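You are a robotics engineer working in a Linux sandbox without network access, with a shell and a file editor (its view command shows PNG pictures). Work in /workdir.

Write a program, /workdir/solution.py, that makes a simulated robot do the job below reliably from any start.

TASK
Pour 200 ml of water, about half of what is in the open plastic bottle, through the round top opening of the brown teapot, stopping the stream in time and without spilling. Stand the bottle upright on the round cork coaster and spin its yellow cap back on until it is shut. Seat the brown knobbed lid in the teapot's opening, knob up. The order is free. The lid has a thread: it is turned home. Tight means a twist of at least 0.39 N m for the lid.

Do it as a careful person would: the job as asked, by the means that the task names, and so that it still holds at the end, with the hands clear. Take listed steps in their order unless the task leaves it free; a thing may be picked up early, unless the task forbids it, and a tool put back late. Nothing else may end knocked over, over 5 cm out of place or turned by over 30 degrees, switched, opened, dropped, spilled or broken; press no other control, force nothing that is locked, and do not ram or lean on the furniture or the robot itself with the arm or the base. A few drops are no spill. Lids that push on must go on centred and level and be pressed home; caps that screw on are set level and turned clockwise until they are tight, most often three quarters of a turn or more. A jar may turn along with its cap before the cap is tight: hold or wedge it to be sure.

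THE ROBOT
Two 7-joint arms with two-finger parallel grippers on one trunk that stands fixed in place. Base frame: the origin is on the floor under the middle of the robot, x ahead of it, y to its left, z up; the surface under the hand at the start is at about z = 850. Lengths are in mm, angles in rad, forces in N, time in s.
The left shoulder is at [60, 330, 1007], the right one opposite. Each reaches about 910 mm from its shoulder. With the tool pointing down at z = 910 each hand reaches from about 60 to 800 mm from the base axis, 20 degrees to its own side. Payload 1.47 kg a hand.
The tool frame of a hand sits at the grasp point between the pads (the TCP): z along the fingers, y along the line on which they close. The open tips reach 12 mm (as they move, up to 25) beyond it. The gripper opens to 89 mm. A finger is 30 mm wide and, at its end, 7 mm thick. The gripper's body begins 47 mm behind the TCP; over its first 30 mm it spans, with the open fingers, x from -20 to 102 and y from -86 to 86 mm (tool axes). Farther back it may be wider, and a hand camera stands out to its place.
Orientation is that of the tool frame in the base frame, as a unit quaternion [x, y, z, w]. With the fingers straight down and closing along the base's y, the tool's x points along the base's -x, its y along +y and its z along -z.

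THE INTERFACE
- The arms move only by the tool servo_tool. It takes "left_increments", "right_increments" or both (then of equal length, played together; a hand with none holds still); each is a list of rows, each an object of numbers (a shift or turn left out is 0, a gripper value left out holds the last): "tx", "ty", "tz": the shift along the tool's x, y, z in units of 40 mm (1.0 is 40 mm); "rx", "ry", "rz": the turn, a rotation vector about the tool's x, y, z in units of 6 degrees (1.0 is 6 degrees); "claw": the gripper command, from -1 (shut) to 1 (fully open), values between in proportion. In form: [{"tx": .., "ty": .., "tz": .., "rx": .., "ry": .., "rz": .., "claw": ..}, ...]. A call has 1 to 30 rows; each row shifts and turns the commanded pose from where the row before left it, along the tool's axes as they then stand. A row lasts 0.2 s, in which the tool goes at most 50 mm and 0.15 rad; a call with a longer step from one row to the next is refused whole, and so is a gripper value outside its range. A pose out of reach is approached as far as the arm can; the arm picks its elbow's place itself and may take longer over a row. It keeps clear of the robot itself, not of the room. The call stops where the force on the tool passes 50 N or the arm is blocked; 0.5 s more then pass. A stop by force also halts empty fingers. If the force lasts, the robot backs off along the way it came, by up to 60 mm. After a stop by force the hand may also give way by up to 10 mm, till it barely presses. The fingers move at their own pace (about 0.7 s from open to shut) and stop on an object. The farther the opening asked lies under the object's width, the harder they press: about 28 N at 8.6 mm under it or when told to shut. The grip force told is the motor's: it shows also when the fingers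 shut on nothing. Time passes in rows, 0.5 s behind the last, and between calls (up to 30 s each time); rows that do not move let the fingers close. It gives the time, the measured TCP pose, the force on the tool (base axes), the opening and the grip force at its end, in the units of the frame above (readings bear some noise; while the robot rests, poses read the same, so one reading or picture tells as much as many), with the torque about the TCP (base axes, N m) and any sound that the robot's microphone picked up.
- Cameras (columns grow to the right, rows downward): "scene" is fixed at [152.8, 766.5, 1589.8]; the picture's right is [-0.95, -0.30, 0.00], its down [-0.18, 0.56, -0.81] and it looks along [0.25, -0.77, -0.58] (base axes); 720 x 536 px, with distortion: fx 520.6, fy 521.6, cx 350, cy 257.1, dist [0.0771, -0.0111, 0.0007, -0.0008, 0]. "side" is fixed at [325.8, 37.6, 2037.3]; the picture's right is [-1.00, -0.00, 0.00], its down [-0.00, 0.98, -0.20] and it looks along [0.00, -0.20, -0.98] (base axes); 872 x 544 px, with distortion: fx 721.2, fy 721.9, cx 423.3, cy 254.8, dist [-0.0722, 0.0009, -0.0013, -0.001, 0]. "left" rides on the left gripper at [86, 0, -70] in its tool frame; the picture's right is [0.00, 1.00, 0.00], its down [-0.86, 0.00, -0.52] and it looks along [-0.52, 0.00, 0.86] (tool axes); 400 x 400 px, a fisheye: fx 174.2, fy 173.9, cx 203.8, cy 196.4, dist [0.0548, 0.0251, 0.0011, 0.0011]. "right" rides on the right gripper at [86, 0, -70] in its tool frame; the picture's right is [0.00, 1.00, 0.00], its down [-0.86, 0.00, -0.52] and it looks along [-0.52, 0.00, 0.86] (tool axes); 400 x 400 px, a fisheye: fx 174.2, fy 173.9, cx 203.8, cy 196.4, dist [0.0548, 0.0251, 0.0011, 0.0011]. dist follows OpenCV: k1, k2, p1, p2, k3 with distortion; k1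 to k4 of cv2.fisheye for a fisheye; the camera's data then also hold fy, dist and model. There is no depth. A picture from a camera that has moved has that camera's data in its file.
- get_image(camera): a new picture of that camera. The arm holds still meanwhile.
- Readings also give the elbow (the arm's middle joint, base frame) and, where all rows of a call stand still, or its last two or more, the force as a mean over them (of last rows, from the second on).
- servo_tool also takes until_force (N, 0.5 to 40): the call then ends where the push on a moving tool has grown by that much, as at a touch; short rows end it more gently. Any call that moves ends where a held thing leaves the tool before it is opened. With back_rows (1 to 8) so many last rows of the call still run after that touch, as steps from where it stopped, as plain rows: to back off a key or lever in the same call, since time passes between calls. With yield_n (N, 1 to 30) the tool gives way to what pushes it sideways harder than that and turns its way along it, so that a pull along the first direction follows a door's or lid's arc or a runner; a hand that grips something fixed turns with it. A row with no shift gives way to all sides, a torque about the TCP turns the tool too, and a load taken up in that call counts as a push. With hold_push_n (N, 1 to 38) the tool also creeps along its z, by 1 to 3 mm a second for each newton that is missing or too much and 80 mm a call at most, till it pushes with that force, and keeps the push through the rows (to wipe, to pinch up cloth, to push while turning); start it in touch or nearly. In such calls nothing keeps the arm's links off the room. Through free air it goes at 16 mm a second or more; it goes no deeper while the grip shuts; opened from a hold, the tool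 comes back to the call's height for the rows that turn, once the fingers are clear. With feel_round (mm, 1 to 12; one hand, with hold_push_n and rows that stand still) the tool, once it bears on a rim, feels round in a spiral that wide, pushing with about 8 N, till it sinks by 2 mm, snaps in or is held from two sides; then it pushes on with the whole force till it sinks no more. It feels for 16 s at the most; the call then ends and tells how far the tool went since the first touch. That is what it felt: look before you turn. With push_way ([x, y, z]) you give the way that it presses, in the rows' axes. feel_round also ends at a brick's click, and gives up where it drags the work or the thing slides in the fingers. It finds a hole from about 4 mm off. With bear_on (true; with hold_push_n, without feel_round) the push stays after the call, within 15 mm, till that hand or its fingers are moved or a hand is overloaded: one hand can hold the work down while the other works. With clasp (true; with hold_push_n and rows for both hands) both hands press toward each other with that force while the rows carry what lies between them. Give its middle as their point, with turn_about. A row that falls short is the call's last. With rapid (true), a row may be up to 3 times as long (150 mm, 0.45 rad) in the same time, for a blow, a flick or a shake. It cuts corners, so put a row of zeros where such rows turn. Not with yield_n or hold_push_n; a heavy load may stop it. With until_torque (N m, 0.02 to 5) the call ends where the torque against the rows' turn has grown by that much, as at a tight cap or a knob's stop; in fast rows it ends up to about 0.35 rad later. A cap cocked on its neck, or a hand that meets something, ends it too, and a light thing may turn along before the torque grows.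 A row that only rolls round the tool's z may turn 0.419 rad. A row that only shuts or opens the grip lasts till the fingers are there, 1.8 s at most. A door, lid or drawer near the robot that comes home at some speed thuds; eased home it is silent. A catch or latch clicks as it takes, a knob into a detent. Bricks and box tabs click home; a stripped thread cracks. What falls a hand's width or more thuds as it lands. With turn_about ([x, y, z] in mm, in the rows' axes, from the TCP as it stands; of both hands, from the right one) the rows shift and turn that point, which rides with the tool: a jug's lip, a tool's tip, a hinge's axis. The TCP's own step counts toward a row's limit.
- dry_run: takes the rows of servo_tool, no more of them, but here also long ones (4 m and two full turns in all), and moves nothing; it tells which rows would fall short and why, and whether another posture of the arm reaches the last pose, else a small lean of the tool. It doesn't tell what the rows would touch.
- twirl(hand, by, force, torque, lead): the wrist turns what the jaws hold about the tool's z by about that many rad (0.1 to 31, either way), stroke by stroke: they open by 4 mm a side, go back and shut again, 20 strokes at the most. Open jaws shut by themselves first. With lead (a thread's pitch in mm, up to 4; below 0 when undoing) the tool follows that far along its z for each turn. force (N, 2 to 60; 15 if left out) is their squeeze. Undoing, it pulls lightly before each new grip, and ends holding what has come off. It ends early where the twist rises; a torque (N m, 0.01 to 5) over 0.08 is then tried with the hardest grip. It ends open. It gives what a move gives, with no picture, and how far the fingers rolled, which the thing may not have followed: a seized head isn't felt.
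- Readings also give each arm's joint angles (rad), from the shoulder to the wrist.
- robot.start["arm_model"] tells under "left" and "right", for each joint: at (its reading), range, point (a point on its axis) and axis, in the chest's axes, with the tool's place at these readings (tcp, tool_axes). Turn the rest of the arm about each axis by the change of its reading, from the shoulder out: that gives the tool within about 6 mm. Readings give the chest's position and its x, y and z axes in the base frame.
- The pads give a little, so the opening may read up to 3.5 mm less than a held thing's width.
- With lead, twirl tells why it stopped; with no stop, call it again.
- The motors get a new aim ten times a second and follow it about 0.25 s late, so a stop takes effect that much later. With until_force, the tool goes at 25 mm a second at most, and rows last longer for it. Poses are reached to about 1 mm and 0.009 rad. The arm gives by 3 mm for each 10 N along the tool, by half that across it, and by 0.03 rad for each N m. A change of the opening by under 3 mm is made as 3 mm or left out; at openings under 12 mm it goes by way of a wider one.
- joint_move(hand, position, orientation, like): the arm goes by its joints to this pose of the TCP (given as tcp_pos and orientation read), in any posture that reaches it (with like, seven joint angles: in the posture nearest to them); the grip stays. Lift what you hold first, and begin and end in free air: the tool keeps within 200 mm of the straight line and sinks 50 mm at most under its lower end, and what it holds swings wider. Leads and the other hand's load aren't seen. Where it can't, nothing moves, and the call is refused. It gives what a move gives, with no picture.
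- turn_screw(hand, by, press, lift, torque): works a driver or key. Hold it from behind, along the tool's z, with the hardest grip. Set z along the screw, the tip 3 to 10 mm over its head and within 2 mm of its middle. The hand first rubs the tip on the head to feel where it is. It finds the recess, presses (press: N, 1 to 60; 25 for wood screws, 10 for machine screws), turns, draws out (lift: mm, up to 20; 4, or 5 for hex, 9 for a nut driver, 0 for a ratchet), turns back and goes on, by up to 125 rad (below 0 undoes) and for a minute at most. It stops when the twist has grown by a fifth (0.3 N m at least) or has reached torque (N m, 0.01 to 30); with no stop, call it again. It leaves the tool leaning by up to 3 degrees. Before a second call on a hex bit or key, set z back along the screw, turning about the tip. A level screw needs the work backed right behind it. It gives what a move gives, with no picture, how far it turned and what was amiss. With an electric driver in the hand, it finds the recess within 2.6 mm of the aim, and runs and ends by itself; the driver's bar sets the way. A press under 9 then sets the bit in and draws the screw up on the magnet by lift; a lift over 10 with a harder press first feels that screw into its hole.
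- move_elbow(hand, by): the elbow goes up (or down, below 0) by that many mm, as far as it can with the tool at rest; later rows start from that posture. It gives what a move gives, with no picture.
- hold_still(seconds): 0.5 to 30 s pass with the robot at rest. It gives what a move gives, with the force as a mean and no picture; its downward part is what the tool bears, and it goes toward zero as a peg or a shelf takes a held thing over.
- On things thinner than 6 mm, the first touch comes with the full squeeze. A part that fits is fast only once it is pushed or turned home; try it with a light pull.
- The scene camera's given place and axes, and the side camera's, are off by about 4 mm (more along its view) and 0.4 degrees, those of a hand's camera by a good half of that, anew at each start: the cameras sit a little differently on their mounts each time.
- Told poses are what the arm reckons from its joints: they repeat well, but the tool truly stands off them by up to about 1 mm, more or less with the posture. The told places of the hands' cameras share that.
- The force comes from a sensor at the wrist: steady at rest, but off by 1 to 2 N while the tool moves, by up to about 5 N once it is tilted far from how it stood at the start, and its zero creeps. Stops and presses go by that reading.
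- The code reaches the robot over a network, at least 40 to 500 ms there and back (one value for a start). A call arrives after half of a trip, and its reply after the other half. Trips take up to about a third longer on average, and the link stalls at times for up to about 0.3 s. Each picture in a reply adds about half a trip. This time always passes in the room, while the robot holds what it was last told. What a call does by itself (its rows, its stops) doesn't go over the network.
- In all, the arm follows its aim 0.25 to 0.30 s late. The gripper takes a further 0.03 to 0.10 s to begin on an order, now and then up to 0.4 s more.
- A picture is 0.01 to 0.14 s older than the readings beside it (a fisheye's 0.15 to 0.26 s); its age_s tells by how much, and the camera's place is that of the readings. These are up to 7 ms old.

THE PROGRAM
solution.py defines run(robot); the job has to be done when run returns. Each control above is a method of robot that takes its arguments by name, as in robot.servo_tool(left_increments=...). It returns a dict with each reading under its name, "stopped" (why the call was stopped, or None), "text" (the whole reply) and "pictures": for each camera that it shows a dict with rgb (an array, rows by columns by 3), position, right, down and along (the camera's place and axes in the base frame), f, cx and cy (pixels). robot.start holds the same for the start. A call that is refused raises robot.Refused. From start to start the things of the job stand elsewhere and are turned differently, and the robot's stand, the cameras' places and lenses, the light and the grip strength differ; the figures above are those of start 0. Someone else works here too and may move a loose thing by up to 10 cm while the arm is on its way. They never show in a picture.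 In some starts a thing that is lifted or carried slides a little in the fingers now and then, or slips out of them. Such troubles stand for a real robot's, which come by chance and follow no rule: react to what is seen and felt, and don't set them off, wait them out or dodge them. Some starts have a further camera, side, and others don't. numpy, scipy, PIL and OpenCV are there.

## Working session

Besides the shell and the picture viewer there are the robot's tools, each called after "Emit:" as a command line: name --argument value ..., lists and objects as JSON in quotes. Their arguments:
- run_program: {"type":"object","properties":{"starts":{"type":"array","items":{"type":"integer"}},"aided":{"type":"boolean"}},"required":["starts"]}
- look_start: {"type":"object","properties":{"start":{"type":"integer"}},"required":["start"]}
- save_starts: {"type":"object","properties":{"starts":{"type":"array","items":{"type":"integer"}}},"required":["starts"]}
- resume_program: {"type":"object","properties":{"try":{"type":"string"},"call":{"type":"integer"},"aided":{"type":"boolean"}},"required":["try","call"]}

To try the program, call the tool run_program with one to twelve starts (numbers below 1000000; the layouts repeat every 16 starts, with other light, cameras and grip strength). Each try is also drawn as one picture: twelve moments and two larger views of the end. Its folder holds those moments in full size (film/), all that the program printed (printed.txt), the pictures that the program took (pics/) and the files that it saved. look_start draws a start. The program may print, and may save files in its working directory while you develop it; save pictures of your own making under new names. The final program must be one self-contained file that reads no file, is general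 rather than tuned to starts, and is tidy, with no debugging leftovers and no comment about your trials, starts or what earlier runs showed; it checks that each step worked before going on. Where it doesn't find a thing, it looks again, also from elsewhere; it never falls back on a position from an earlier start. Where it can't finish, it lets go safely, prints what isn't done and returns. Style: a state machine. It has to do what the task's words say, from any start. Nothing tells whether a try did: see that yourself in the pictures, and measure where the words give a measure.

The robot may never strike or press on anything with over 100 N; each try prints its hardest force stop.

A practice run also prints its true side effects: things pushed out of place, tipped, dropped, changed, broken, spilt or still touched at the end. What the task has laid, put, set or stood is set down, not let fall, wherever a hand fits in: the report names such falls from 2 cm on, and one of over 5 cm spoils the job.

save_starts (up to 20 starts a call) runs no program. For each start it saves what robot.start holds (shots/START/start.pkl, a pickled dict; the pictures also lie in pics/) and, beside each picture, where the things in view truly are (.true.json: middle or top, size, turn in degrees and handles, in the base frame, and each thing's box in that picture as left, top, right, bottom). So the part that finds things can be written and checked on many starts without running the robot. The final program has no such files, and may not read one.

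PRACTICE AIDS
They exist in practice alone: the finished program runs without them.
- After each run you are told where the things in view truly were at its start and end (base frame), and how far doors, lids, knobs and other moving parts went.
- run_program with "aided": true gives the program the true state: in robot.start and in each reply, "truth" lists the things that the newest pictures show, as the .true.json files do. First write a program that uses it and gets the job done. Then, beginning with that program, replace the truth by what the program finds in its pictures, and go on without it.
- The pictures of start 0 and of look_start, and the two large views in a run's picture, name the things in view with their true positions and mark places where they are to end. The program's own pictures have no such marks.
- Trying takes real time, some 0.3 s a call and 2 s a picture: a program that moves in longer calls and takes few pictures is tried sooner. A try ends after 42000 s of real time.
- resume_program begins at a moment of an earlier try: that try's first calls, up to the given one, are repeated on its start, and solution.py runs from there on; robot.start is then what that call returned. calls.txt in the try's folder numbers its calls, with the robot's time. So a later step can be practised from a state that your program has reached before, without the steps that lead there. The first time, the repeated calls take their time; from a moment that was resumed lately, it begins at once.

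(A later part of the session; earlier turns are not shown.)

View /workdir/v/a.png

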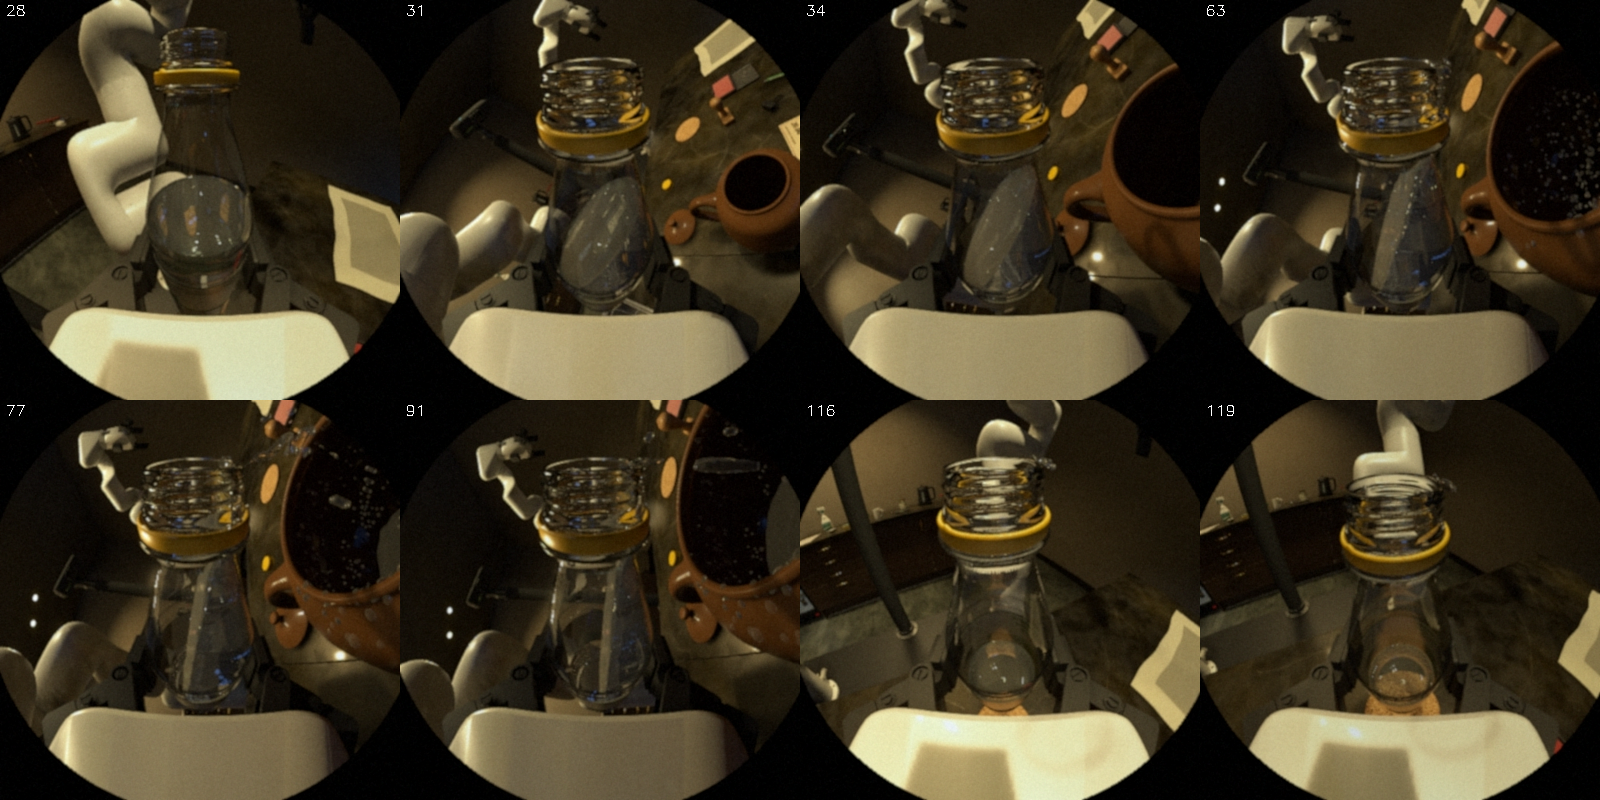

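```bash
cd /workdir && wc -l src/*.py && cat src/a_arm.py src/b_eye.py
```

```text
  216 src/a_arm.py
  213 src/b_eye.py
   57 src/c_gauge.py
  130 src/c_rig.py
  179 src/d_plan.py
  248 src/e_hands.py
  243 src/f_job.py
 1286 total
"""Pour 200 ml from the bottle into the teapot, seat the teapot's lid, cap the bottle on the coaster.

The right hand pours, stands the bottle down, seats the lid and steadies the bottle; the left
hand screws the cap on. Lengths are in mm, angles in rad. A pose is (x, y, z, yaw, roll) of a
hand that is in one of two stances: pointing down, or pointing sideways along its yaw.
"""
import copy

import cv2
import numpy as np
from scipy.spatial.transform import Rotation

TABLE = 850.0
CLUTTER = TABLE + 85            # the arms stay above this, whatever lies about
HIGH = TABLE + 340              # postures are changed at this height
PERCH = TABLE + 440             # a hand waits and looks round from this height

BOTTLE_HEIGHT, LIP_RADIUS = 213.0, 11.0
RIM = TABLE + 119               # top of the teapot
COASTER_HEIGHT, COASTER_RADIUS = 6.0, 50.0
GRIP_HEIGHT, GRIP_DEPTH = 105.0, 5.0            # the bottle's foot under, and its axis beyond, the grasp point
PINCH_HEIGHTS = {"lid": 49.0, "cap": 26.0}      # the grasp point over the thing's underside

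PITCH = np.radians(8)           # the sideways hand dips a little, which lifts its wrist
DOWN = np.diag([1.0, -1.0, -1.0])
SIDEWAYS = Rotation.from_rotvec([0, PITCH, 0]).as_matrix() @ np.array([[0, 0, 1], [0, -1, 0], [1, 0, 0.0]])
OTHER = {"left": "right", "right": "left"}


class Setback(Exception):
    """A step did not work out."""


class NoWay(Setback):
    """No variant of a route is clear."""

    def __init__(self, hand):
        super().__init__("the %s arm has no clear way there" % hand)


def heading(yaw):
    return np.stack([np.cos(yaw), np.sin(yaw), np.zeros_like(yaw)], -1)


def pose(xy, z, yaw, roll=0.0, ahead=0.0):
    """Poses (broadcast over all arguments), moved `ahead` along their yaw."""
    xy = np.asarray(xy, float)
    parts = xy[..., 0] + ahead * np.cos(yaw), xy[..., 1] + ahead * np.sin(yaw), z, yaw, roll
    return np.stack(np.broadcast_arrays(*parts), -1)


def orientation(poses, stance):
    return Rotation.from_euler("ZX", poses[..., 3:]).as_matrix() @ stance


def variants(*choices):
    return [grid.ravel() for grid in np.meshgrid(*choices, indexing="ij")]


def distance(a, b):
    return float(np.linalg.norm(np.subtract(a[:2], b[:2])))


# ------------------------------------------------------------------------------- arm model

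# Balls (x, y, z, radius) that cover the wrist and the gripper, in the tool's frame.
HAND_BALLS = np.array(
    [[0, 0, -246, 44], [0, 0, -200, 42], [0, 0, -150, 40], [50, 0, -100, 20], [80, 0, -82, 26]]
    + [[0, side * y, z, r] for y, z, r in ((22, -110, 32), (28, -70, 24), (60, -45, 20), (45, 0, 17))
       for side in (-1, 1)], float)
LINK_RADII = np.array([60, 60, 58, 54, 54, 54, 50, 48, 50, 44, 44.0])
MAST_BALLS = np.array([[-95, 0, z, 45] for z in range(800, 1500, 60)] + [[-60, 0, 1500, 90]], float)


def least_gap(centres, radii, balls):
    """For each set of centres, the least gap to any of the balls."""
    apart = np.linalg.norm(centres[:, :, None] - balls[..., :3], axis=-1)
    return (apart - radii[:, None] - balls[..., 3]).min(axis=(1, 2))


class Room:
    """What a moving arm keeps clear of, and what it carries (balls in the tool's frame)."""

    def __init__(self, things, other_arm, hand_floor, load):
        self.things, self.other_arm, self.hand_floor, self.load = things, other_arm, hand_floor, load


class Arm:
    """Kinematics and clearances of one arm, for many postures at once."""

    def __init__(self, start, hand):
        model = start["arm_model"][hand]
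        origin, axes = np.array(start["chest position"]), np.array(start["chest axes"])
        self.at = np.array(model["at"])
        self.low, self.high = np.array(model["range"]).T
        self.point = np.array(model["point"]) @ axes + origin
        self.axis = np.array(model["axis"]) @ axes
        self.axis /= np.linalg.norm(self.axis, axis=1, keepdims=True)
        self.tcp = np.array(model["tcp"]) @ axes + origin
        self.tool = Rotation.from_matrix((np.array(model["tool_axes"]) @ axes).T).as_matrix()
        self.cross = np.cross(np.eye(3), self.axis[:, None])
        column = [[*self.point[0, :2], self.point[0, 2] - drop, 66] for drop in (20, 90, 160, 230)]
        self.stand = np.vstack([column, MAST_BALLS])

    def forward(self, joints):
        """The tool's place and axes, and each joint's point and axis."""
        change = np.atleast_2d(joints) - self.at
        sin, versin = np.sin(change)[..., None, None], 1 - np.cos(change)[..., None, None]
        turn, shift = np.tile(np.eye(3), (len(change), 1, 1)), np.zeros((len(change), 3))
        points, axes = np.empty((2, len(change), 7, 3))
        for j, cross in enumerate(self.cross):
            points[:, j], axes[:, j] = turn @ self.point[j] + shift, turn @ self.axis[j]
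            turn = turn @ (np.eye(3) + sin[:, j] * cross + versin[:, j] * (cross @ cross))
            shift = points[:, j] - turn @ self.point[j]
        return turn @ self.tcp + shift, turn @ self.tool, points, axes

    @staticmethod
    def jacobian(tcp, points, axes):
        return np.concatenate([np.cross(axes, tcp[:, None] - points) / 200, axes], axis=2)

    def solve(self, joints, places, turns, steps):
        """Move the joints as little as may be toward the poses, as the servo does."""
        for _ in range(steps):
            tcp, tool, points, axes = self.forward(joints)
            twist = Rotation.from_matrix(turns @ tool.transpose(0, 2, 1)).as_rotvec()
            error = np.hstack([(places - tcp) / 200, twist])
            jac = self.jacobian(tcp, points, axes)
            square = jac.transpose(0, 2, 1) @ jac + 1e-3 * np.eye(6)
            step = (jac @ np.linalg.solve(square, error[..., None]))[..., 0]
            step /= np.maximum(1, 2 * np.abs(step).max(axis=1, keepdims=True))
            joints = np.clip(joints + step, self.low, self.high)
        return joints, np.linalg.norm(error, axis=1) < 0.01

    def balls(self, joints, load=None):
        """Centres and radii of balls that cover the arm, from the shoulder to what it holds."""
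        tcp, tool, points, axes = self.forward(joints)
        shoulder, elbow, wrist = points[:, 1], points[:, 3], points[:, 4]
        upper = points[:, 2] - shoulder
        fore = axes[:, 4] * np.sign(np.sum(axes[:, 4] * (wrist - elbow), axis=1, keepdims=True))
        links = [shoulder + 55 * axes[:, 1], shoulder - 55 * axes[:, 1],
                 shoulder + 0.35 * upper, shoulder + 0.7 * upper,
                 elbow + 45 * axes[:, 3], elbow - 45 * axes[:, 3],
                 wrist - 255 * fore, wrist - 170 * fore, wrist - 85 * fore,
                 wrist + 38 * axes[:, 5], wrist - 38 * axes[:, 5]]
        riding = HAND_BALLS if load is None else np.vstack([HAND_BALLS, load])
        hand = tcp[:, None] + riding[:, :3] @ tool.transpose(0, 2, 1)
        return np.hstack([np.stack(links, 1), hand]), np.concatenate([LINK_RADII, riding[:, 3]])

    def strain(self, joints, room):
        """How near each posture is to trouble: 0 with room to spare, infinite if it won't do."""
        centres, radii = self.balls(joints, room.load)
        fingers = len(LINK_RADII) + len(HAND_BALLS)
        under = centres[..., 2] - radii
        far_floor = np.where(centres[..., 0] > 740, TABLE + 135, 0)
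        tcp, _, points, axes = self.forward(joints)
        jac = self.jacobian(tcp, points, axes)
        ease = np.sqrt(np.abs(np.linalg.eigvalsh(jac.transpose(0, 2, 1) @ jac)[:, 0]))

        def own_gap(these, those):
            balls = np.dstack([centres[:, those], np.tile(radii[those], (len(centres), 1))])
            return least_gap(centres[:, these], radii[these], balls[:, None])

        margins_and_comforts = (
            ((under - np.maximum(far_floor, CLUTTER))[:, 4:11].min(1), 40),
            ((under - np.maximum(far_floor, room.hand_floor))[:, 11:fingers].min(1), 15),
            (least_gap(centres[:, 4:14], radii[4:14], room.things) - 10, 60),
            (least_gap(centres[:, 14:], radii[14:], room.things) - 3, 30),
            (least_gap(centres, radii, room.other_arm) - 10, 80),
            (least_gap(centres[:, 6:], radii[6:], self.stand) - 5, 50),
            (own_gap(slice(9, None), slice(0, 4)), 40),
            (own_gap(slice(14, None), slice(4, 8)), 40),
            (np.minimum(joints - self.low, self.high - joints).min(1) - 0.08, 0.35),
            (ease - 0.09, 0.15))
        return sum(np.where(margin < 0, np.inf, np.maximum(0, 1 - margin / comfort) ** 2)
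                   for margin, comfort in margins_and_comforts)

    def follow(self, joints, route, stance, room):
        """Play variants of a route (a list of poses); the end postures and the worst strains."""
        route = np.stack(np.broadcast_arrays(np.zeros((len(joints), 5)), *route)[1:])
        joints, worst = joints.copy(), np.zeros(len(joints))
        for begin, end in zip(route, route[1:]):
            steps = max(1, int(np.ceil(np.abs((end - begin) / [45, 45, 45, 0.25, 0.25]).max())))
            for share in np.linspace(0, 1, steps + 1)[1:]:
                live = np.isfinite(worst)
                if not live.any():
                    return joints, worst
                poses = (begin + share * (end - begin))[live]
                joints[live], there = self.solve(joints[live], poses[:, :3], orientation(poses, stance), 3)
                strain = np.where(there, self.strain(joints[live], room), np.inf)
                worst[live] = np.maximum(worst[live], strain)
        return joints, worst

    def postures(self, joints, poses, stance, room, tries=30):
        """Fit postures for each of the poses: their joints, and the pose that each is for."""
        which = np.repeat(np.arange(len(poses)), tries)
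        spread = np.random.default_rng(0).uniform(-1, 1, (len(which), 7))
        seeds = spread * [2.5, 0.9, 2.5, 0.8, 2.8, 1.0, 2.7] + [0, 0, 0, 2, 0, 1.3, 0]
        seeds[::tries] = joints
        seeds[1::tries, :6] = joints[:6]
        found, there = self.solve(seeds, poses[which, :3], orientation(poses[which], stance), 35)
        fit = there & np.isfinite(self.strain(found, room))
        return found[fit], which[fit]

    def swing_strain(self, joints, goals, room):
        """The cost of going to each goal by the joints alone."""
        worst = np.zeros(len(goals))
        for share in np.linspace(0, 1, 16)[1:]:
            centres, radii = self.balls(joints + share * (goals - joints))
            least = np.min([(centres[:, 4:, 2] - radii[4:]).min(1) - CLUTTER - 60,
                            least_gap(centres[:, 4:], radii[4:], room.things) - 20,
                            least_gap(centres, radii, room.other_arm) - 10,
                            least_gap(centres[:, 6:], radii[6:], self.stand)], axis=0)
            worst = np.maximum(worst, np.where(least < 0, np.inf, np.maximum(0, 1 - least / 60) ** 2))
        return worst + 0.06 * np.linalg.norm((goals - joints) * [1.5, 2, 1.5, 1, 1, 1, 0.4], axis=1)


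# ----------------------------------------------------------------------------------- sight

ROUND = heading(np.arange(36) * np.pi / 18)
WORKSPACE = (110, 800), (-480, 560)


class Shape:
    """A round thing as a camera sees it.

    It has a colour and a profile of (height, radius). The colour runs `depth` inward from the
    outline, a contrast of `faint` counts as an edge, and a match of `enough` as the thing.
    """

    def __init__(self, colour, profile, depth, faint, enough):
        self.colour, self.depth, self.faint, self.enough = colour, depth, faint, enough
        self.points = np.vstack([radius * ROUND + [0, 0, height] for height, radius in profile])


RING = [(199.3, 16.3), (203.7, 16.3)]           # the yellow ring that stays on the bottle's neck
TEAPOT = [(2, 42), (16, 58), (35, 71), (55, 72), (78, 68), (98, 58), (119, 41.5)]
SHAPES = {
    "bottle": Shape("grey", [(3, 29), (15, 32), (140, 31)], 6, 0.3, 0.45),
    "ring from above": Shape("yellow", RING, 2.5, 0.2, 0.22),
    "ring from aslant": Shape("yellow", RING, 2.5, 0.2, 0.33),
    "ring from the side": Shape("yellow", np.subtract(RING, [0, 1]), 2.5, 0.25, 0.5),
    "cap on the bottle": Shape("yellow", [RING[0], (216.5, 16)], 4, 0.25, 0.65),
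    "cap": Shape("yellow", [(0, 16), (13, 16)], 5, 0.2, 0.55),
    "cap from afar": Shape("bright yellow", [(0, 16), (13, 16)], 5, 0.5, 0.35),
    "coaster": Shape("cork", [(3, 50), (6, 50)], 7, 0.6, 0.6),
    "coaster under the bottle": Shape("cork", [(3, 50), (6, 50)], 7, 0.6, 0.3),
    "lid": Shape("brown", [(0, 34), (11.5, 43), (38, 8)], 6, 0.6, 0.58),
    "teapot": Shape("brown", TEAPOT, 7, 0.6, 0.38),
    "side of the teapot": Shape("brown", TEAPOT, 7, 0.6, 0.17)}
# Places (toward the spout, up) where the teapot has its spout and handle, and where it has gaps.
TEAPOT_SOLID = np.array([[92, 57], [106, 76], [118, 94], [120, 102], [118, 108], [-80, 98], [-101, 90], [-120, 57.0]])
TEAPOT_GAPS = np.array([[80, 100], [123, 50], [-88, 55], [-121, 100], [-119, 108.0]])


def ramp(values, zero, one):
    return np.clip((values - zero) / (one - zero), 0, 1)


def grid(*axes):
    return np.column_stack(variants(*axes))


class View:
    """A picture from a hand's camera, read as how yellow, brown, cork-like and grey each pixel is.

    Colours count against the camera's tint: the table's colour in its first picture.
    """

    def __init__(self, picture, tint=None):
        self.picture, self.origin = picture, picture["position"]
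        self.axes = np.array([picture["right"], picture["down"], picture["along"]])
        self.open = np.zeros(picture["rgb"].shape[:2], np.float32)
        cv2.circle(self.open, (round(picture["cx"]), round(picture["cy"])), round(1.18 * picture["f"]), 1, -1)
        levels = np.log(cv2.GaussianBlur(picture["rgb"].astype(np.float32), (0, 0), 0.55) + 6)
        if tint is None:
            table = self.project(grid(np.arange(220, 650, 10), np.arange(-350, 400, 10), [TABLE]))
            tint = np.median(self.read(levels, table)[self.read(self.open, table) > 0.9], axis=0)
        self.tint = tint
        red, green, blue = np.moveaxis(levels - tint, 2, 0)
        warmth = green - blue
        redness = red - green - 0.25 * warmth
        yellow = ramp((red + green) / 2 - blue + 0.15 * np.clip(green, -2, 0.6), -0.4, 1.6) * ramp(redness, 0.2, 0.1)
        self.colours = {
            "yellow": yellow,
            "bright yellow": ramp(yellow, 0.3, 0.65) * ramp(green, -0.5, 0.9),
            "brown": ramp(redness, 0.06, 0.16) * ramp(redness, 0.6, 0.45) * ramp(red, -1.9, -1.3),
            "cork": ramp(redness + 0.1 * np.clip(green, 0, 0.8), 0.05, 0.12) * ramp(redness, 0.2, 0.15)
            * ramp(green, -0.2, 0.3),
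            "grey": ramp(warmth, 0.1, -0.45) * ramp(green, 1.1, 0.8) * ramp(green, -0.8, -0.4)}

    def project(self, points):
        picture = self.picture
        x, y, z = np.moveaxis((points - self.origin) @ self.axes.T, -1, 0)
        off = np.hypot(x, y) + 1e-9
        angle = np.minimum(np.arctan2(off, z), 1.5)
        scale = angle * np.polyval([*picture["dist"][::-1], 1], angle ** 2) / off
        return np.stack([picture["cx"] + picture["f"] * scale * x, picture["cy"] + picture["fy"] * scale * y], -1)

    @staticmethod
    def read(image, pixels):
        """The image's values at the pixels; zero outside it."""
        flat = pixels.reshape(-1, 2).astype(np.float32)
        rows = np.resize(flat, (len(flat) // 1000 + 1, 1000, 2))
        values = cv2.remap(image, rows, None, cv2.INTER_LINEAR).reshape(-1, *image.shape[2:])
        return values[:len(flat)].reshape(*pixels.shape[:-1], *image.shape[2:])

    def hide(self, points):
        """Leave out what lies behind the hull of the points."""
        cv2.fillConvexPoly(self.open, cv2.convexHull(np.round(self.project(points)).astype(np.int32)), 0)

    def match(self, shape, places):
        """For each place of a thing's foot, how well its colour sets off its outline there, up to 1."""
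        pixels = self.project(places[:, None] + shape.points)
        outermost = np.argmax(ROUND[:, :2] @ pixels.transpose(0, 2, 1), axis=2)
        corners = np.take_along_axis(pixels, outermost[..., None], axis=1)
        sides = np.roll(corners, -1, axis=1) - corners
        outward = sides[..., ::-1] * [1, -1] / (np.linalg.norm(sides, axis=2, keepdims=True) + 1e-9)
        shares = np.linalg.norm(sides / (np.ptp(corners, axis=1, keepdims=True) + 1e-9), axis=2) + 1e-9
        away = np.linalg.norm(places + shape.points.mean(0) - self.origin, axis=1)
        depth = (shape.depth * self.picture["f"] / away)[:, None]
        across = np.hstack([depth * [-1, -0.65, -0.3], np.maximum(depth, 2.2) * [0.3, 0.8, 1.3]])
        rim = corners[:, :, None] + sides[:, :, None] * np.array([1, 3, 5])[:, None] / 6
        samples = rim[:, :, :, None] + across[:, None, None, :, None] * outward[:, :, None, None]
        contrast = self.read(self.colours[shape.colour], samples) @ [1, 1, 1, -1, -1, -1] / 3
        weights = shares[..., None] / 3 * self.read(self.open, samples[..., [0, -1], :]).min(-1)
        edges = np.sum(weights * contrast / np.hypot(contrast, shape.faint), axis=(1, 2))
        return edges / np.maximum(weights.sum(axis=(1, 2)), 0.6 * shares.sum(1))

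    def scan(self, shape, places):
        """As match, for many places: those where the thing's colour hardly changes count as zero."""
        pixels = self.project(places[:, None] + shape.points[::5])
        middle = pixels.mean(axis=1, keepdims=True)
        inner, outer = (self.read(self.colours[shape.colour], middle + scale * (pixels - middle)) for scale in (0.8, 1.6))
        traces = np.mean((inner - 0.7 * outer) * self.read(self.open, pixels), axis=1)
        likely = np.argsort(-traces)[:3000]
        matches = np.zeros(len(places))
        for part in np.array_split(likely, len(likely) // 250 + 1):
            matches[part] = self.match(shape, places[part])
        return matches

    def find(self, name, near, reach, foot, play=0.0):
        """The best place of a thing's foot within the reach, its height free by the play; its match."""
        shape = SHAPES[name]
        centre, limits = np.append(near, foot), np.array([reach, reach, play])
        places = centre + shape.depth * grid(*[np.arange(-count, count + 1) for count in limits // shape.depth])
        matches = self.scan(shape, places)
        steps = grid([-1, 0, 1], [-1, 0, 1], [-1, 0, 1] if play else [0])
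        for size, keep in zip(shape.depth / np.array([2, 2, 4, 4, 8, 16]), (30, 12, 8, 6, 4, 2)):
            places = places[np.argsort(-matches)[:keep], None] + size * steps
            places = np.unique(np.clip(places, centre - limits, centre + limits).reshape(-1, 3).round(3), axis=0)
            matches = self.match(shape, places)
        return places[np.argmax(matches)], matches.max()

    def shows(self, name, *where):
        return self.find(name, *where)[1] > SHAPES[name].enough

    def spout_votes(self, xy):
        """For each way round, how well a spout that points so explains the teapot's picture."""
        foot, _ = self.find("teapot", xy, 14, TABLE)

        def brown(parts):
            pixels = self.project(foot + parts[:, :1] * ROUND[:, None] + parts[:, 1:] * [0, 0, 1])
            return np.sum((self.read(self.colours["brown"], pixels) - 0.5) * self.read(self.open, pixels), axis=1)
        return brown(TEAPOT_SOLID) - 0.6 * brown(TEAPOT_GAPS)

    def hide_neck(self, xy):
        """Leave out the yellow ring of the bottle that stands there."""
        self.hide(np.vstack([[*xy, TABLE + height] + 26 * ROUND for height in (190, 218)]))


def search(views, name, teapot, last):
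    """The place on the table where the views best agree on a thing, likelier near its last place.

    Also whether it matches well enough there, and how near its best rival comes, as a share.
    """
    xs, ys = (np.arange(low, high, 4.0) for low, high in WORKSPACE)
    places = grid(xs, ys, [TABLE])

    def within(radius, xy):
        return xy is not None and np.linalg.norm(places[:, :2] - xy, axis=1) < radius

    def chart(view, part):
        matches = view.scan(SHAPES[part], places).reshape(len(xs), -1)
        return np.maximum(cv2.dilate(matches, np.ones((3, 3))), 0).ravel()

    name = "cap from afar" if name == "cap" else name
    charts = np.sort([chart(view, name) * (1 + chart(view, "ring from above") if name == "bottle" else 1)
                      for view in views], axis=0)
    total = (charts[-1] + 0.5 * charts[:-1].sum(0)) * (1 + 0.25 * within(125, last)) * (1 - within(85, teapot)) + 1e-9
    best = np.argmax(total)
    rival = total[~within(2 * SHAPES[name].points[:, 0].max(), places[best, :2])].max()
    fits = [view.find(name, places[best, :2], 12, TABLE) for view in views]
    weights = np.maximum([match for _, match in fits], 0.01) ** 6
    xy = (weights @ [place for place, _ in fits])[:2] / weights.sum()
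    return xy, charts[-1, best] > SHAPES[name].enough, rival / total[best]


class Eye:
    """Takes pictures with the hands' cameras, with the hand and what it pinches left out."""

    def __init__(self, rig):
        self.rig = rig
        self.tints = {}

    def view(self, hand, picture, held):
        view = View(picture, self.tints.get(hand))
        self.tints[hand] = view.tint
        half = self.rig.gap(hand) / 2
        solids = [grid([-60, 0, 22], np.linspace(-75, 75, 7), [-65, -45])]
        for side in (-1, 1):
            solids.append(grid([-16, 16], side * (half + np.array([0, 10])), [-45, 26 - half / 4]))
            solids.append(grid([-18, 18], side * (half + np.array([8, 42])), [-45, -18]))
        if held in PINCH_HEIGHTS:
            solids.append(SHAPES[held].points * [1.12, 1.12, -1.4] + [0, 0, PINCH_HEIGHTS[held] + 6])
        for solid in solids:
            view.hide(self.rig.place(hand) + solid @ self.rig.turn(hand).T)
        return view

    def look(self, hand, held):
        return self.view(hand, self.rig.call("get_image", camera=hand)["pictures"][hand], held)

    def height_of_grip(self, view, neck):
        """How far over the held bottle's foot the right hand has it, by its neck; None if that is hidden."""
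        level, upright = SIDEWAYS @ self.rig.turn("right").T, copy.copy(view)
        upright.origin, upright.axes = level @ (view.origin - self.rig.place("right")), view.axes @ level.T
        foot, match = upright.find(neck, [GRIP_DEPTH, 0], 5, -GRIP_HEIGHT - 15, 25)
        return -foot[2] if match > SHAPES[neck].enough else None
```

```bash
cd /workdir && cat src/c_gauge.py src/c_rig.py
```

```text
# ------------------------------------------------------------------------------------ dose

NEWTONS_PER_ML = 0.00981
# What a bottle of this shape has let out, in ml, once it has rested at a tilt, in degrees.
TILTS = np.array([60, 66, 70, 74, 76, 78, 80, 84, 88, 92, 96, 102.0])
DRAINED = np.array([0, 25, 52, 92, 120, 156, 196, 286, 376, 460, 525, 580.0])
DRAIN_TIME = 3.6                # s, the lag with which the water follows the tilt


class Gauge:
    """Reckons what has been poured from the bottle's tilt and from the load on the wrist.

    The fill is unknown, so every fill is played through, and each counts by how well it
    explains the weighings. The sensor's zero creeps, hangs on the tilt and shifts with each move.
    """

    def __init__(self, clock, tilt):
        self.lacking, self.gain = variants(np.arange(20, 450, 2.0), [0.94, 0.97, 1, 1.03, 1.06])
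        self.doubt = ((self.gain - 1) / 0.02) ** 2
        self.belief = np.full(len(self.gain), 1 / len(self.gain))
        self.out = np.zeros(len(self.gain))
        self.clock, self.tilt, self.moves = clock, tilt, 0
        self.weighings, self.zeros = [], []

    def due(self, tilt):
        return self.gain * (np.interp(tilt, TILTS, DRAINED) - self.lacking)

    def run_to(self, clock):
        share = 1 - np.exp(-max(clock - self.clock, 0) / DRAIN_TIME)
        self.out = self.out + share * np.maximum(self.due(self.tilt) - self.out, 0)
        self.clock = max(clock, self.clock)

    def note_tilt(self, clock, tilt):
        self.run_to(clock)
        self.tilt, self.moves = tilt, self.moves + 1

    def note_load(self, load, clock):
        self.run_to(clock)
        self.weighings.append([clock, self.tilt, self.moves])
        self.zeros.append(load / NEWTONS_PER_ML + self.out)
        time, tilt, move = (np.array(self.weighings) - self.weighings[0]).T
        spread = (np.eye(len(time)) + 1.6 ** 2 * np.minimum.outer(time, time) + np.outer(tilt, tilt)
                  + 11 ** 2 * np.equal.outer(move, move) + 1e6)
        zeros = np.array(self.zeros) - self.zeros[0]
        misfit = np.sum(zeros * np.linalg.solve(spread, zeros), axis=0) + self.doubt
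        self.belief = np.exp((misfit.min() - misfit) / 2)
        self.belief /= self.belief.sum()

    def poured(self, seconds_on=0.0):
        """What is out now, or will be after so many more seconds at this tilt."""
        flowing = np.maximum(self.due(self.tilt) - self.out, 0)
        return float(self.belief @ (self.out + (1 - np.exp(-seconds_on / DRAIN_TIME)) * flowing))

    def tilt_for(self, amount):
        return float(np.interp(self.belief @ (self.lacking + amount / self.gain), DRAINED, TILTS))


# ----------------------------------------------------------------------------------- robot

class Rig:
    """The robot's controls, with its latest readings and the pose that each hand was sent to."""

    def __init__(self, robot):
        self.robot = robot
        self.now = dict(robot.start)
        self.arms = {hand: Arm(robot.start, hand) for hand in OTHER}
        self.stance = {hand: DOWN for hand in OTHER}
        self.aim = {}
        for hand in OTHER:
            camera_side = self.turn(hand)[:, 0]
            self.aim[hand] = np.append(self.place(hand), [np.arctan2(camera_side[1], camera_side[0]), 0])

    def call(self, control, **arguments):
        try:
            reply = getattr(self.robot, control)(**arguments)
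        except self.robot.Refused as refusal:
            raise Setback("%s was refused: %s" % (control, refusal)) from refusal
        self.now.update(reply)
        return reply

    def place(self, hand):
        return np.array(self.now[hand + "_tcp_pos"])

    def turn(self, hand):
        return Rotation.from_quat(self.now[hand + "_orientation"]).as_matrix()

    def joints(self, hand):
        return np.array(self.now[hand + "_joint angles"])

    def gap(self, hand):
        return self.now[hand + "_finger_gap"]

    def balls(self, hand):
        centres, radii = self.arms[hand].balls(self.joints(hand))
        return np.column_stack([centres[0], radii])

    def jaws(self, hand, opening):
        claw = float(np.clip(2 * opening / 89 - 1, -1, 1))
        self.call("servo_tool", **{hand + "_increments": [{"claw": claw}]})

    def weigh(self, hand, seconds):
        """The hand's mean load (N, downward) over a rest, and the middle of that time."""
        reply = self.call("hold_still", seconds=seconds)
        return -reply[hand + "_mean force"][2], reply["clock"] - seconds / 2

    def glide(self, hand, poses, **options):
        """Go through the poses, a row each. Tells why the arm stopped early, if it did."""
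        poses = np.asarray(poses)
        places = np.vstack([self.place(hand), poses[:, :3]])
        turns = np.vstack([[self.turn(hand)], orientation(poses, self.stance[hand])])
        shifts = np.einsum("nij,ni->nj", turns[:-1], np.diff(places, axis=0)) / 40
        twists = Rotation.from_matrix(turns[:-1].transpose(0, 2, 1) @ turns[1:]).as_rotvec() / np.radians(6)
        rows = [dict(zip(("tx", "ty", "tz", "rx", "ry", "rz"), row))
                for row in np.hstack([shifts, twists]).tolist()]
        for first in range(0, len(rows), 30):
            reply = self.call("servo_tool", **{hand + "_increments": rows[first:first + 30]}, **options)
            if reply["stopped"]:
                break
        self.aim[hand] = poses[-1]
        if reply["stopped"] or self.miss(hand) > 9:
            self.aim[hand] = self.nearest_pose(hand, poses)
            return reply["stopped"] or "the %s hand fell short of its aim" % hand
        return None

    def miss(self, hand):
        """How far the hand is from its aim, in mm, with 0.01 rad counted as 1 mm."""
        aim = self.aim[hand]
        twist = Rotation.from_matrix(self.turn(hand).T @ orientation(aim, self.stance[hand]))
        return max(np.linalg.norm(self.place(hand) - aim[:3]), 100 * twist.magnitude())

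    def nearest_pose(self, hand, poses):
        """Where the hand stands, with its yaw counted on the same round as the nearest of the poses."""
        near = poses[np.argmin(np.linalg.norm(poses[:, :3] - self.place(hand), axis=1))]
        yaw, _, roll = Rotation.from_matrix(self.turn(hand) @ self.stance[hand].T).as_euler("ZYX")
        return np.append(self.place(hand), [near[3] + (yaw - near[3] + np.pi) % (2 * np.pi) - np.pi, roll])

    def line(self, hand, goal, step):
        """Poses along the straight way to the goal, easing in and out."""
        way = goal - self.aim[hand]
        rows = max(np.linalg.norm(way[:3]) / step, np.linalg.norm(way[3:]) / min(0.12, step / 250))
        pace = np.ones(int(np.ceil(rows)) + 1)
        pace[[0, -1]] = 0.5
        return self.aim[hand] + np.cumsum(pace)[:, None] / pace.sum() * way

    def move(self, hand, *route, step=35):
        for goal in route:
            stopped = self.glide(hand, self.line(hand, goal, step))
            if not stopped and self.miss(hand) > 4:
                stopped = self.glide(hand, self.line(hand, goal, step))
            if stopped or self.miss(hand) > 5:
                raise Setback(stopped or "the %s hand fell short of its aim" % hand)

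    def settle(self, hand, goal):
        """Move, then take out what error is left."""
        self.move(hand, goal, step=15)
        for _ in range(3):
            if self.miss(hand) > 0.7:
                self.move(hand, goal)

    def touch_down(self, hand, lowest, force, step=1.5):
        """Sink till the hand bears with that force, or to the lowest height; the height reached."""
        goal = pose(self.aim[hand][:2], lowest, *self.aim[hand][3:])
        self.glide(hand, self.line(hand, goal, step), until_force=force)
        return self.place(hand)[2]

    def work(self, hand, control, /, **arguments):
        """Call a control that leads the hand by itself; its reply."""
        reply = self.call(control, **arguments)
        self.aim[hand] = self.nearest_pose(hand, self.aim[hand][None])
        self.aim[hand][4] = 0
        return reply

    def swing(self, hand, goal, stance, like):
        """Go to a pose by the joints, in the posture given. Tells whether the arm took the order."""
        quaternion = Rotation.from_matrix(orientation(goal, stance)).as_quat()
        try:
            self.call("joint_move", hand=hand, position=goal[:3].tolist(),
                      orientation=quaternion.tolist(), like=like.tolist())
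        except Setback:
            return False
        self.stance[hand], self.aim[hand] = stance, goal
        if self.miss(hand) > 8:
            self.aim[hand] = self.nearest_pose(hand, goal[None])
            raise Setback("the %s arm did not get to its new posture" % hand)
        return True
```

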